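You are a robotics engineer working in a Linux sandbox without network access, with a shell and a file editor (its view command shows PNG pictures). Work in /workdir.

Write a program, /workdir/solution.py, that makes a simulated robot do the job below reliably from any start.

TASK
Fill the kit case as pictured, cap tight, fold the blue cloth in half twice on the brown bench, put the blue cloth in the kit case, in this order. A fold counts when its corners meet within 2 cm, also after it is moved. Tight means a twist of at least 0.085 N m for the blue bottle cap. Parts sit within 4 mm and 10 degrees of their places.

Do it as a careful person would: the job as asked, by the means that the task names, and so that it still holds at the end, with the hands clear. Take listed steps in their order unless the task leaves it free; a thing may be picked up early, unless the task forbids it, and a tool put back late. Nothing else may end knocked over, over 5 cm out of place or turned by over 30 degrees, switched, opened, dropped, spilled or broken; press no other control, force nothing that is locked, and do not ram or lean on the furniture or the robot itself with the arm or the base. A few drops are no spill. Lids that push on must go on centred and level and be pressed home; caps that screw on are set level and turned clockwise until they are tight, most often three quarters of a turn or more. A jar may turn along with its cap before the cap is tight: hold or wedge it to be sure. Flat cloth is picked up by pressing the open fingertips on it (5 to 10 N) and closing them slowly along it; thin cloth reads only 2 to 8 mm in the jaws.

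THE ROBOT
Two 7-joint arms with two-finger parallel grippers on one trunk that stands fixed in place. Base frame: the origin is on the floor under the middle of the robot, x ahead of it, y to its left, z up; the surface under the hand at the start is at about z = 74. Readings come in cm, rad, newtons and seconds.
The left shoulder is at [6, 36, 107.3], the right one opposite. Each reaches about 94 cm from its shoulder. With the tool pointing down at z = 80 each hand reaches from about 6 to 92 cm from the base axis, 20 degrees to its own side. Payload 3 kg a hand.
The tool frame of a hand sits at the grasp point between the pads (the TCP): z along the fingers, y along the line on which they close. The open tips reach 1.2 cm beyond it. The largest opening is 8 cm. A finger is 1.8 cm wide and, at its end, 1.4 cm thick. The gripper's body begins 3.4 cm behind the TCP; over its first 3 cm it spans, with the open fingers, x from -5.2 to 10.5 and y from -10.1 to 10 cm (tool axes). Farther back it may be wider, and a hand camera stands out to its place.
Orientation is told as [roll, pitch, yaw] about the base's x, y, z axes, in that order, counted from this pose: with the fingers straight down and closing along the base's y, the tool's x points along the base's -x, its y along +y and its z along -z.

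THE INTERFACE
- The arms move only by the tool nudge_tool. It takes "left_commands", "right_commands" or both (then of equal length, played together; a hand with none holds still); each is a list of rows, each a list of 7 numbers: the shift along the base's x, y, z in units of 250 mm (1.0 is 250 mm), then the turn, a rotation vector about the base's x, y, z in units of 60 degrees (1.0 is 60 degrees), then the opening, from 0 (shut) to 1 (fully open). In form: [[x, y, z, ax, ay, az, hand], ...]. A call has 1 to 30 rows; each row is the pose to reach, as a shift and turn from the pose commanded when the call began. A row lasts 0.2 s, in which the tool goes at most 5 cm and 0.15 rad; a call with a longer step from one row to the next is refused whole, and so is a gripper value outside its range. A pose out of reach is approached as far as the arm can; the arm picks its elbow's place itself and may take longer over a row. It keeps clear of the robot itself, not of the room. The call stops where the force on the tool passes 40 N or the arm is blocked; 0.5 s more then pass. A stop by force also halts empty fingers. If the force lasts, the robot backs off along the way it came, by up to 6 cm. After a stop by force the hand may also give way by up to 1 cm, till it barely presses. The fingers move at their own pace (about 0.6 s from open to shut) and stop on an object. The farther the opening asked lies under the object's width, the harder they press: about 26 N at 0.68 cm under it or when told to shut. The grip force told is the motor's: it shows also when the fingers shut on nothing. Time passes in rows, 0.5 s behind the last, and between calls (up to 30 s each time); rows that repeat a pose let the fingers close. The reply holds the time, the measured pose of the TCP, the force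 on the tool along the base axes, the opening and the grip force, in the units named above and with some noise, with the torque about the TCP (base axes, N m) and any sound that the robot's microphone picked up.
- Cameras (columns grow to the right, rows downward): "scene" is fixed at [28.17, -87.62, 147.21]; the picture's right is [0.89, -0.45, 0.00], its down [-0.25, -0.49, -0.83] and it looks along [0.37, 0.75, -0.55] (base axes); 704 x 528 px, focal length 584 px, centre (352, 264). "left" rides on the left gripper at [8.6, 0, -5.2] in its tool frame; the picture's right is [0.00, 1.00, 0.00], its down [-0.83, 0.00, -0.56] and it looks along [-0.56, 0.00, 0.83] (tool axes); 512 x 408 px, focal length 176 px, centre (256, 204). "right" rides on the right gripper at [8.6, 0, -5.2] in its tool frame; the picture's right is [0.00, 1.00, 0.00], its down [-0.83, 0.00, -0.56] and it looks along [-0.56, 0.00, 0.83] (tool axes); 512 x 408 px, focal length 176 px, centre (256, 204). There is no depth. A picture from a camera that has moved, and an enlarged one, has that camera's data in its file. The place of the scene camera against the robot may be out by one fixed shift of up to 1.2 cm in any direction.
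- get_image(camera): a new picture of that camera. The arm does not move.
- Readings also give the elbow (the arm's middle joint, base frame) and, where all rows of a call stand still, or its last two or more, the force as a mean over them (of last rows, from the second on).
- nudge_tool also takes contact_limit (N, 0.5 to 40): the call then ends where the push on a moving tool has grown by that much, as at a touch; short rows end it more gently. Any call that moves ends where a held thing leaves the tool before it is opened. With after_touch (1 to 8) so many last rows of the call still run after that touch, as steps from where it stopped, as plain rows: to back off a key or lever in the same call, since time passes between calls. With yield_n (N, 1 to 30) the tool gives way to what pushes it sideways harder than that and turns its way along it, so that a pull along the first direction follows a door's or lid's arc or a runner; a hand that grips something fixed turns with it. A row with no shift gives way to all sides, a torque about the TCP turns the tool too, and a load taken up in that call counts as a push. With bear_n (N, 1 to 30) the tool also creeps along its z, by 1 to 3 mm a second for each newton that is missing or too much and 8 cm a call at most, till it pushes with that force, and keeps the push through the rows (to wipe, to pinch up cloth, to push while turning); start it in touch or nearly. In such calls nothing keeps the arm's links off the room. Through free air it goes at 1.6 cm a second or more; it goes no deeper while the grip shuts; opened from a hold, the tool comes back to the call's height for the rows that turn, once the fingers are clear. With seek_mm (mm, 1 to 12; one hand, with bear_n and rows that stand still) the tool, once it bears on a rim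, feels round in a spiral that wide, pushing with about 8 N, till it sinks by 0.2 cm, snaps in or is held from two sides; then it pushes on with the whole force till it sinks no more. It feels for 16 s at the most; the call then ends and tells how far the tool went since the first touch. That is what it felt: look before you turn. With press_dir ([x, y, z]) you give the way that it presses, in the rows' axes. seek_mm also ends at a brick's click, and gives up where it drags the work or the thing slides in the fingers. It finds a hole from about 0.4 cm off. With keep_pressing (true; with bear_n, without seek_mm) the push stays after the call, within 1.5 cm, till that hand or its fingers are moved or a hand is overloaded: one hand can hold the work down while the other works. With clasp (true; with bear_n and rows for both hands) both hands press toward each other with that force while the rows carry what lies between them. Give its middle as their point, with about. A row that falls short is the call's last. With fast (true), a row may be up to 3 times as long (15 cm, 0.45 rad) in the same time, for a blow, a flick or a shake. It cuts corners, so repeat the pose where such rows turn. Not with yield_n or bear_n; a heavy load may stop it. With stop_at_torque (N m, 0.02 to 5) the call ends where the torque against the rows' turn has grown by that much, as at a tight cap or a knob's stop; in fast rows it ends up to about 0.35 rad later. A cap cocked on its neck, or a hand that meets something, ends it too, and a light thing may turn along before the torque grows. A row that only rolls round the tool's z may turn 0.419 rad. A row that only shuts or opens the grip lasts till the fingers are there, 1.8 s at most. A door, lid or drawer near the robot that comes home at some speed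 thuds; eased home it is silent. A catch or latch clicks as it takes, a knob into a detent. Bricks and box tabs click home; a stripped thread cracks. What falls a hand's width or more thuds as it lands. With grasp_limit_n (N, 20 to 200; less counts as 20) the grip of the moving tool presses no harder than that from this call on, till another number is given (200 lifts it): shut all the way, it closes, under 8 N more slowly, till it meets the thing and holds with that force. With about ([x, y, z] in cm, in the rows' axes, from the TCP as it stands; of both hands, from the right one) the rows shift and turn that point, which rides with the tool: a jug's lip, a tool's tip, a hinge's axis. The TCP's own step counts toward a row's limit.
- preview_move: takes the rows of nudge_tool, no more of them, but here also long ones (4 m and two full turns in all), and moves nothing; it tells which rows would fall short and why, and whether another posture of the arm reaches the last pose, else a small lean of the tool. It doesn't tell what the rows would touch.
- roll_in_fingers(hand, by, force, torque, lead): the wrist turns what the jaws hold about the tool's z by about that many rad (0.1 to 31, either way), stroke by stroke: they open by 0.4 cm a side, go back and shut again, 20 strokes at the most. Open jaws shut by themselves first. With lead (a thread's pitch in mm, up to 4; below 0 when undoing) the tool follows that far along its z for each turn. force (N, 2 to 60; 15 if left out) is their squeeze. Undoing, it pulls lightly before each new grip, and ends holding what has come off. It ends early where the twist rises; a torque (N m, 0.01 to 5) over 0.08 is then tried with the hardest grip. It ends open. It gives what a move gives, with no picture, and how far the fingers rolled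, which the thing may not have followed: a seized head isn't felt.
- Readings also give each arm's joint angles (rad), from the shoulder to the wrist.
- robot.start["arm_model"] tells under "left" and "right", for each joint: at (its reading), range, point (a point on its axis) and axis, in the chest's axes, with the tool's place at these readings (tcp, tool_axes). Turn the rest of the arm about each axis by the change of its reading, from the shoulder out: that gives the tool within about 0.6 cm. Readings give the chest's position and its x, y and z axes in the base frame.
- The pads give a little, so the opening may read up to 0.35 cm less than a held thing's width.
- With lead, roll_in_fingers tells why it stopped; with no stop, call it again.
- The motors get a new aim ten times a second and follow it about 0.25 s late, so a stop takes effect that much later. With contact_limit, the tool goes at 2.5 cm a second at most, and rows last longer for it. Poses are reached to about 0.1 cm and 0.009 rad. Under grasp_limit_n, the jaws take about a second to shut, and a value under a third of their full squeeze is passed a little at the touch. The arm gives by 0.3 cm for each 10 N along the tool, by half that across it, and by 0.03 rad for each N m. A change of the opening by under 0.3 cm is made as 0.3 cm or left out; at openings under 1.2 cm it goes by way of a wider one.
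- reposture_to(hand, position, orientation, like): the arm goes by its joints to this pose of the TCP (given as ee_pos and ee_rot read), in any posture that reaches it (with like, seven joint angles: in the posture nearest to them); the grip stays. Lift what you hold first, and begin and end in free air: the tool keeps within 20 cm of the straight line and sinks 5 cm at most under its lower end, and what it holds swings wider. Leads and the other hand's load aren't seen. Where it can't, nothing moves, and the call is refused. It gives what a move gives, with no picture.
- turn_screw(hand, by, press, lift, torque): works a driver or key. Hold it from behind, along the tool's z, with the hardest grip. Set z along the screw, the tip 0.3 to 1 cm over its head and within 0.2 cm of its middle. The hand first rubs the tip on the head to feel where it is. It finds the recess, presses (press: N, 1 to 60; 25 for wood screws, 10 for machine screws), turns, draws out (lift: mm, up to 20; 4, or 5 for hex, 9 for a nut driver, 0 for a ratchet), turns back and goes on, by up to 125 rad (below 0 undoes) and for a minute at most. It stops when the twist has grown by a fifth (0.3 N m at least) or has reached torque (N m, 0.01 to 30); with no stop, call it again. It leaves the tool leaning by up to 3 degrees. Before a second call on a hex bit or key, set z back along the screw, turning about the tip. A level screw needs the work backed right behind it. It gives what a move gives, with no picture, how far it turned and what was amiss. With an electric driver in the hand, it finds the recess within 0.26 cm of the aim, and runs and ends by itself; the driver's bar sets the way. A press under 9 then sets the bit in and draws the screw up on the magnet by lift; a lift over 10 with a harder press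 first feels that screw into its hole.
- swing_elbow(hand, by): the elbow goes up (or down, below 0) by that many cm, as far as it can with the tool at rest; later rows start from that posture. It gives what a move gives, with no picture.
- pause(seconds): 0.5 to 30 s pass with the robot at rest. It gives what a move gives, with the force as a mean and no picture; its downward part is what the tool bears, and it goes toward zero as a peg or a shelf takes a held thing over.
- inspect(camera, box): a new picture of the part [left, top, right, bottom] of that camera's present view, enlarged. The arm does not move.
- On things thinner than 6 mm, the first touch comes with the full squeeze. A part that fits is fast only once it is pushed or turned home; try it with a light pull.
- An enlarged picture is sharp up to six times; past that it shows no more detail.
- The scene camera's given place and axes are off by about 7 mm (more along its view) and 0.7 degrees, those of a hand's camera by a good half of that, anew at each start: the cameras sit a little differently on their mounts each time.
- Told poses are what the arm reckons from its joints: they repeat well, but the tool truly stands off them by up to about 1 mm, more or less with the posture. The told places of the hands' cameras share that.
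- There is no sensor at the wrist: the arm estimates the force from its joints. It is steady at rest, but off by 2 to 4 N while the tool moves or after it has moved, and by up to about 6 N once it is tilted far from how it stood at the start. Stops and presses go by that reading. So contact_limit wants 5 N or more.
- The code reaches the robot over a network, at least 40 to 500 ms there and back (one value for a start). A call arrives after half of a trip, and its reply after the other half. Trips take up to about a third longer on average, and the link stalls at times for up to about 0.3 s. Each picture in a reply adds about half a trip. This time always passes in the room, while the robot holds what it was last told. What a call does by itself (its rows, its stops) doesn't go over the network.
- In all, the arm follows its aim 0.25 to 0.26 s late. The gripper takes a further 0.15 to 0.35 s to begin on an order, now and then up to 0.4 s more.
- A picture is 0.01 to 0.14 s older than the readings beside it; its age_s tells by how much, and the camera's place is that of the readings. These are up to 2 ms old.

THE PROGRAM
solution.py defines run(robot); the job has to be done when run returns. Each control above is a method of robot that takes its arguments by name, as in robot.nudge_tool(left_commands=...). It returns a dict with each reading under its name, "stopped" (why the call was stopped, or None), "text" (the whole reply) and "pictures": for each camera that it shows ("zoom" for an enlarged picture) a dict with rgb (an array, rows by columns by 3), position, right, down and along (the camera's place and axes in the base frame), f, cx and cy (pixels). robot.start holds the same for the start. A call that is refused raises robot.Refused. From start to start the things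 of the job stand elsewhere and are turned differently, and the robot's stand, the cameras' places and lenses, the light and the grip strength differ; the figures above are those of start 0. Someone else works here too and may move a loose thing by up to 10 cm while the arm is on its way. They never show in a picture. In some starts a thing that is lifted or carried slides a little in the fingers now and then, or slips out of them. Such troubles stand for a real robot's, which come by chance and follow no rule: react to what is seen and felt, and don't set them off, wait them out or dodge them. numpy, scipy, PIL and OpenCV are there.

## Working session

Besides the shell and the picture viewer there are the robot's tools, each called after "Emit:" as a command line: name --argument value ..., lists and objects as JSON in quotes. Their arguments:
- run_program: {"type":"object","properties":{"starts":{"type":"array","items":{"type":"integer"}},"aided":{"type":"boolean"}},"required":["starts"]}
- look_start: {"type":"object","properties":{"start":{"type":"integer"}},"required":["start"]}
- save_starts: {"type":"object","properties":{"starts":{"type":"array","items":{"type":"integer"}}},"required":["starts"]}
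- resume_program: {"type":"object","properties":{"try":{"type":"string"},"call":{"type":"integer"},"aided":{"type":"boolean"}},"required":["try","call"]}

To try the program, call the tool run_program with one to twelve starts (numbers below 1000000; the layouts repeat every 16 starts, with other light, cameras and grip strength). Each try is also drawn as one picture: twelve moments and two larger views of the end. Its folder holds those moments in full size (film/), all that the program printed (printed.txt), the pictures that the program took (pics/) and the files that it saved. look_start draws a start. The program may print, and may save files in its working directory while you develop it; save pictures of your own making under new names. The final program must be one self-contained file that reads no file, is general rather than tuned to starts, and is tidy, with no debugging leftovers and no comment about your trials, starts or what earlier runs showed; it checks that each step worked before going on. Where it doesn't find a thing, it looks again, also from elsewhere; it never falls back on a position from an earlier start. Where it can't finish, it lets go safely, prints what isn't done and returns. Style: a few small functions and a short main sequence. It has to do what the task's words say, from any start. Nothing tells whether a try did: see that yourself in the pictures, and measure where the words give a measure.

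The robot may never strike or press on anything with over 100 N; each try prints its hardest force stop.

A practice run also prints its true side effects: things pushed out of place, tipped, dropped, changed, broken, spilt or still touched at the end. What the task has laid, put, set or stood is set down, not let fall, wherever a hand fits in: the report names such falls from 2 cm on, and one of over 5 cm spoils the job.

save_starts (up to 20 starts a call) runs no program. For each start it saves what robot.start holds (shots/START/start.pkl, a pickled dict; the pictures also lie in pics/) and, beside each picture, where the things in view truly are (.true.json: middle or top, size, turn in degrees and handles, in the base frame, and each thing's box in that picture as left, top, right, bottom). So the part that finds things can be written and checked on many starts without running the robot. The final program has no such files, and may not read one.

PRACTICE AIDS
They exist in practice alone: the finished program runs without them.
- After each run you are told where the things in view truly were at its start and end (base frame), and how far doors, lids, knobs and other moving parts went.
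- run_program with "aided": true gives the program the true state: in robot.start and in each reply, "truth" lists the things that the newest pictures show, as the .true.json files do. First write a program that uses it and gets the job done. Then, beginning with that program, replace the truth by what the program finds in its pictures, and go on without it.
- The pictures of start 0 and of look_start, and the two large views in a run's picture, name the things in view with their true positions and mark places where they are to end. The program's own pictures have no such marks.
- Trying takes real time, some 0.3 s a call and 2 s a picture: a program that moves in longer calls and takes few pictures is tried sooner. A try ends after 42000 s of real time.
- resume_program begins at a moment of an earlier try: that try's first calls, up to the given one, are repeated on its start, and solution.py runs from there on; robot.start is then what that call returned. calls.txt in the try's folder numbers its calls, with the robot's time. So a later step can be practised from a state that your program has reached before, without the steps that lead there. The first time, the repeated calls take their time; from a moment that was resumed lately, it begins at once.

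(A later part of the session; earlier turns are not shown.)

```bash
cd /workdir; for s in 209 211 214 215 216 218; do echo "== $s"; grep -v " left [a-z]* \[.*tilt 0" runs/034_start$s/log.txt | cut -c1-150 | tail -$([ $s = 209 ] && echo 24 || echo 13); done
```

```text
== 209
295 locate #150 left pot [-0.05 -0.13] -30 room 2.4
306 STOP #157 stopped in row 6 (left hand): the held thing left the tool; the commanded pose is now the measured one
308 PICK FAILED 2.14
313   inhand [-8.38  5.02  0.82] tilt 0 w 0.0
329 search #169 pot [ 0.04 -0.07]
332 locate #171 left pot [-0.   -0.06] -30 room 2.5
350   inhand [-0.08  0.07  0.08] tilt 0 w 3.88
368 locate #188 right pot [-0.07 -0.01] 60 room 2.5
394   inhand [-0.02  0.06 -0.02] tilt 0 w 3.84
398   seat True [0.01 0.03 0.  ]
407 locate #209 left lid [ 0.   -0.12] -15 room 2.5
431   inhand [-0.01  0.11 -0.01] tilt 1 w 3.98
448 locate #231 right lid [-0.08  0.03] 60 room 2.5
470   inhand [ 0.04  0.07 -0.01] tilt 0 w 4.01
473   seat True [ 0.07  0.01 -0.01]
473   #244 heard: snap
487 locate #250 left brush [-0.13 -0.17] 0 room 2.5
508   inhand [-0.17  0.08  0.24] tilt 2 w 1.16
514   left brush [57.2, 17.1, 78.7] tilt 1 yaw 75.0
524 locate #272 right brush [-0.21 -0.26] 60 room 2.5
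548   inhand [-0.26  0.11  0.63] tilt 1 w 1.19
589   seat False [ 0.02 -1.23  2.48]
589   #293 heard: thud, thud, thud
634 Not done: the brush is not in sight
== 211
259   #166 right hand out of reach, approached as far as the arm can: row 1 (row 1: the arm would meet the other arm; short by 1.0 cm and 0.105 rad)
259   #167 right hand out of reach, approached as far as the arm can: row 1 (row 1: the arm would meet the other arm; short by 1.0 cm and 0.105 rad)
263 PICK FAILED 5.87
263   #170 left hand out of reach, approached as far as the arm can: row 1 (row 1: the arm would meet the other arm; short by 0.9 cm and 0.0 rad)
264   #171 right hand out of reach, approached as far as the arm can: row 2 (row 2: the arm would meet the other arm; short by 1.0 cm and 0.14 rad)
265 locate #172 right pot [ 0.43 -0.21] 60 room 2.5
265   #173 right hand out of reach, approached as far as the arm can: row 2 (row 2: the arm would meet the other arm; short by 1.0 cm and 0.14 rad)
266   #174 right hand out of reach, approached as far as the arm can: row 1 (row 1: the arm would meet the other arm; short by 4.4 cm and 0.0 rad)
268   #175 right hand out of reach, approached as far as the arm can: row 1 (row 1: the arm would meet the other arm; short by 1.0 cm and 0.105 rad)
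268   #176 right hand out of reach, approached as far as the arm can: row 1 (row 1: the arm would meet the other arm; short by 1.0 cm and 0.105 rad)
269   #177 right hand out of reach, approached as far as the arm can: row 1 (row 1: the arm would meet the other arm; short by 1.0 cm and 0.105 rad)
273 PICK FAILED 5.91
273 Not done: the pot could not be picked up
== 214
231 locate #120 left lid [0.03 0.03] -90 room 2.1
243 PICK FAILED 6.04
256 locate #132 left lid [-0.04  0.08] -60 room -0.7
260 PICK FAILED 6.0
269 locate #137 left lid [-0.08  0.08] -60 room -0.7
274 PICK FAILED 6.0
283 locate #142 left lid [-0.05  0.1 ] -60 room -0.7
288 PICK FAILED 6.0
298 locate #147 left lid [-0.03  0.08] -60 room -0.7
303 PICK FAILED 6.0
312 locate #152 left lid [-0.05  0.07] -60 room -0.7
317 PICK FAILED 6.0
322 Not done: the lid could not be picked up
== 215
30 search #18 pot [-0.17 -0.05]
35   #23 left hand out of reach, approached as far as the arm can: row 3 (row 3: the arm would meet the robot's body; short by 0.4 cm and 0.122 rad)
37   #25 left hand out of reach, approached as far as the arm can: row 23 (row 23: joint 4, 7 at its end (1 is at the shoulder); short by 0.1 cm and 0
50 search #31 brush [ 0.5  -0.27]
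52 locate #33 left bottle [-0.03 -0.05] 0 room 2.5
63 STOP #40 stopped in row 7 (left hand): the held thing left the tool; the commanded pose is now the measured one
65 PICK FAILED 0.9
73   inhand [ 1.52 26.37  2.68] tilt 90 w 0.0
79   left bottle [39.5, 53.4, 75.8] tilt 90 yaw 148.0
119 Not done: the bottle is not in sight
== 216
35 search #18 pot [ 0.38 -0.18]
61 search #34 brush [-0.09 -0.15]
74 search #43 bottle [-0.09 -0.09]
86 locate #46 right bottle [-0.09 -0.16] 75 room 2.5
109   inhand [-0.24 -0.05 -0.  ] tilt 1 w 3.33
113   seat True [ 0.04 -0.06  0.05]
124 locate #64 right cap [-0.12 -0.1 ] 45 room 2.5
138 STOP #71 stopped in row 5 (right hand): the held thing left the tool; the commanded pose is now the measured one
138   #71 heard: thud
145   inhand [-18.95  37.08   8.56] tilt 0 w 0.0
186   seat False [-0.61 -0.56  0.76]
186 Not done: the cap does not go onto the bottle
== 218
37 search #18 pot [-0.08 -0.33]
62 search #31 brush [-0.01  0.02]
106 Not done: the bottle is not in sight
```

```bash
cd /workdir; grep -v " left [a-z]* \[.*tilt 0" runs/034_start211/log.txt | sed 's/out of reach, approached as far as the arm can//' | cut -c1-150 | head -24; grep -h -E "tight|inhand|seat" runs/034_start213/log.txt | tr '\n' ';'; echo; grep -h -E "tight" runs/034_start2{09,14,20}/log.txt | tr '\n' ';'; cat > dev/pp.py <<'E'
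import sys,glob,cv2,numpy as np
W=int(sys.argv[1]); cols=1600//W; ims=[]
for a in sys.argv[2:]:
    r,k=a.split(':')
    d=glob.glob(f'/workdir/runs/{r.replace("_","_start")}')[0]
    for i in k.split(','):
        if i[0]=='f': f=sorted(glob.glob(d+'/film/*.png')+glob.glob(d+'/film/*.jpg'))[int(i[1:])]
        else:
            calls=[l.split() for l in open(d+'/calls.txt')]; n=sum(1 for c in calls if int(c[0])<=int(i) and c[-1] in('inspect','get_image'))
            f=[f for f in sorted(glob.glob(d+'/pics/*.png'),key=lambda f:int(f.split('/')[-1].split('_')[0])) if '/000_' not in f][n-1]
        im=cv2.resize(cv2.imread(f),(W,W*4//5),interpolation=cv2.INTER_AREA); cv2.putText(im,r+':'+i,(3,14),0,.5,(0,255,255),1); ims.append(im)
cols=min(cols,len(ims))
while len(ims)%cols: ims.append(ims[0]*0)
cv2.imwrite('/workdir/tmp/a.png',np.vstack([np.hstack(ims[i:i+cols]) for i in range(0,len(ims),cols)]))
E
python3 dev/pp.py 400 034_211:f5,f7,f11 034_214:120,f9,132 034_218:18,34
```

```text
31 search #18 pot [ 0.63 -0.25]
52 search #31 brush [-0.   -0.06]
64 search #40 bottle [-0.12 -0.04]
74 locate #43 right bottle [-0.08 -0.19] 60 room 2.5
100   inhand [-0.24 -0.03  0.02] tilt 0 w 3.38
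103   seat True [0.05 0.02 0.04]
111 locate #65 left cap [-0.06 -0.04] 0 room 2.5
133   inhand [-0.01 -0.02  0.02] tilt 0 w 2.42
147 locate #85 right cap [-0.02 -0.1 ] 60 room 2.5
168   inhand [-0.21  0.01 -0.08] tilt 0 w 2.44
170   seat True [ 0.01  0.07 -0.04]
180   tight True [ 59.6  -20.34  81.92]
190 locate #110 left pot [-0.02 -0.05] 0 room 2.5
202   #118 left hand : row 12 (row 12: the arm would meet the other arm; short by 2.7 cm and 0.0 rad)
206   #119 left hand : row 1 (row 1: the arm would meet the other arm; short by 1.8 cm and 0.0 rad)
215   inhand [ 0.04  0.03 -0.07] tilt 1 w 3.86
220   #127 left hand : row 6 (row 6: the arm would meet the other arm; short by 0.9 cm and 0.0 rad)
222   #129 left hand : row 1 (row 1: the arm would meet the other arm; short by 0.9 cm and 0.0 rad)
222   #130 left hand : row 1 (row 1: the arm would meet the other arm; short by 0.9 cm and 0.0 rad)
224   #131 right hand : row 2 (row 2: the arm would meet the other arm; short by 1.0 cm and 0.14 rad)
225 locate #132 right pot [ 0.42 -0.22] 60 room 2.5
225   #133 right hand : row 2 (row 2: the arm would meet the other arm; short by 1.0 cm and 0.14 rad)
226   #134 right hand : row 1 (row 1: the arm would meet the other arm; short by 4.4 cm and 0.0 rad)
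228   #135 right hand : row 1 (row 1: the arm would meet the other arm; short by 1.0 cm and 0.105 rad)
88   inhand [-0.22  0.04 -0.03] tilt 0 w 3.33;91   seat True [0.01 0.02 0.03];121   inhand [-0.04  0.09  0.03] tilt 1 w 2.44;154   inhand [-0.21 -0.01 -0.01] tilt 0 w 2.42;156   seat True [ 0.04 -0.03 -0.03];165   tight False [ 64.63 -25.39  81.84];185   tight False [ 64.66 -25.38  81.65];205   tight True [ 64.59 -25.53  81.55];237   inhand [ 0.01  0.03 -0.02] tilt 0 w 3.91;279   inhand [-0.12 -0.05  0.07] tilt 1 w 3.84;282   seat True [0.03 0.07 0.05];307   inhand [-0.08  0.07  0.01] tilt 1 w 4.03;342   inhand [-0.13 -0.04  0.01] tilt 0 w 3.98;345   seat True [-0.04 -0.06  0.02];373   inhand [-0.01  0.07  0.  ] tilt 0 w 1.22;410   inhand [-0.34  0.02 -0.01] tilt 1 w 1.22;425   seat True [-0.   -0.55 -0.14];
176   tight False [ 74.7  -25.29  81.88];198   tight False [ 74.68 -25.33  81.69];219   tight False [ 74.77 -25.24  81.36];240   tight True [ 74.75 -25.3   81.48];139   tight False [ 54.68 -25.36  81.92];160   tight False [ 54.64 -25.54  81.73];178   tight True [ 54.7  -25.5   81.57];202   tight False [ 59.61 -30.43  81.8 ];224   tight True [ 59.6  -30.54  81.65];
```

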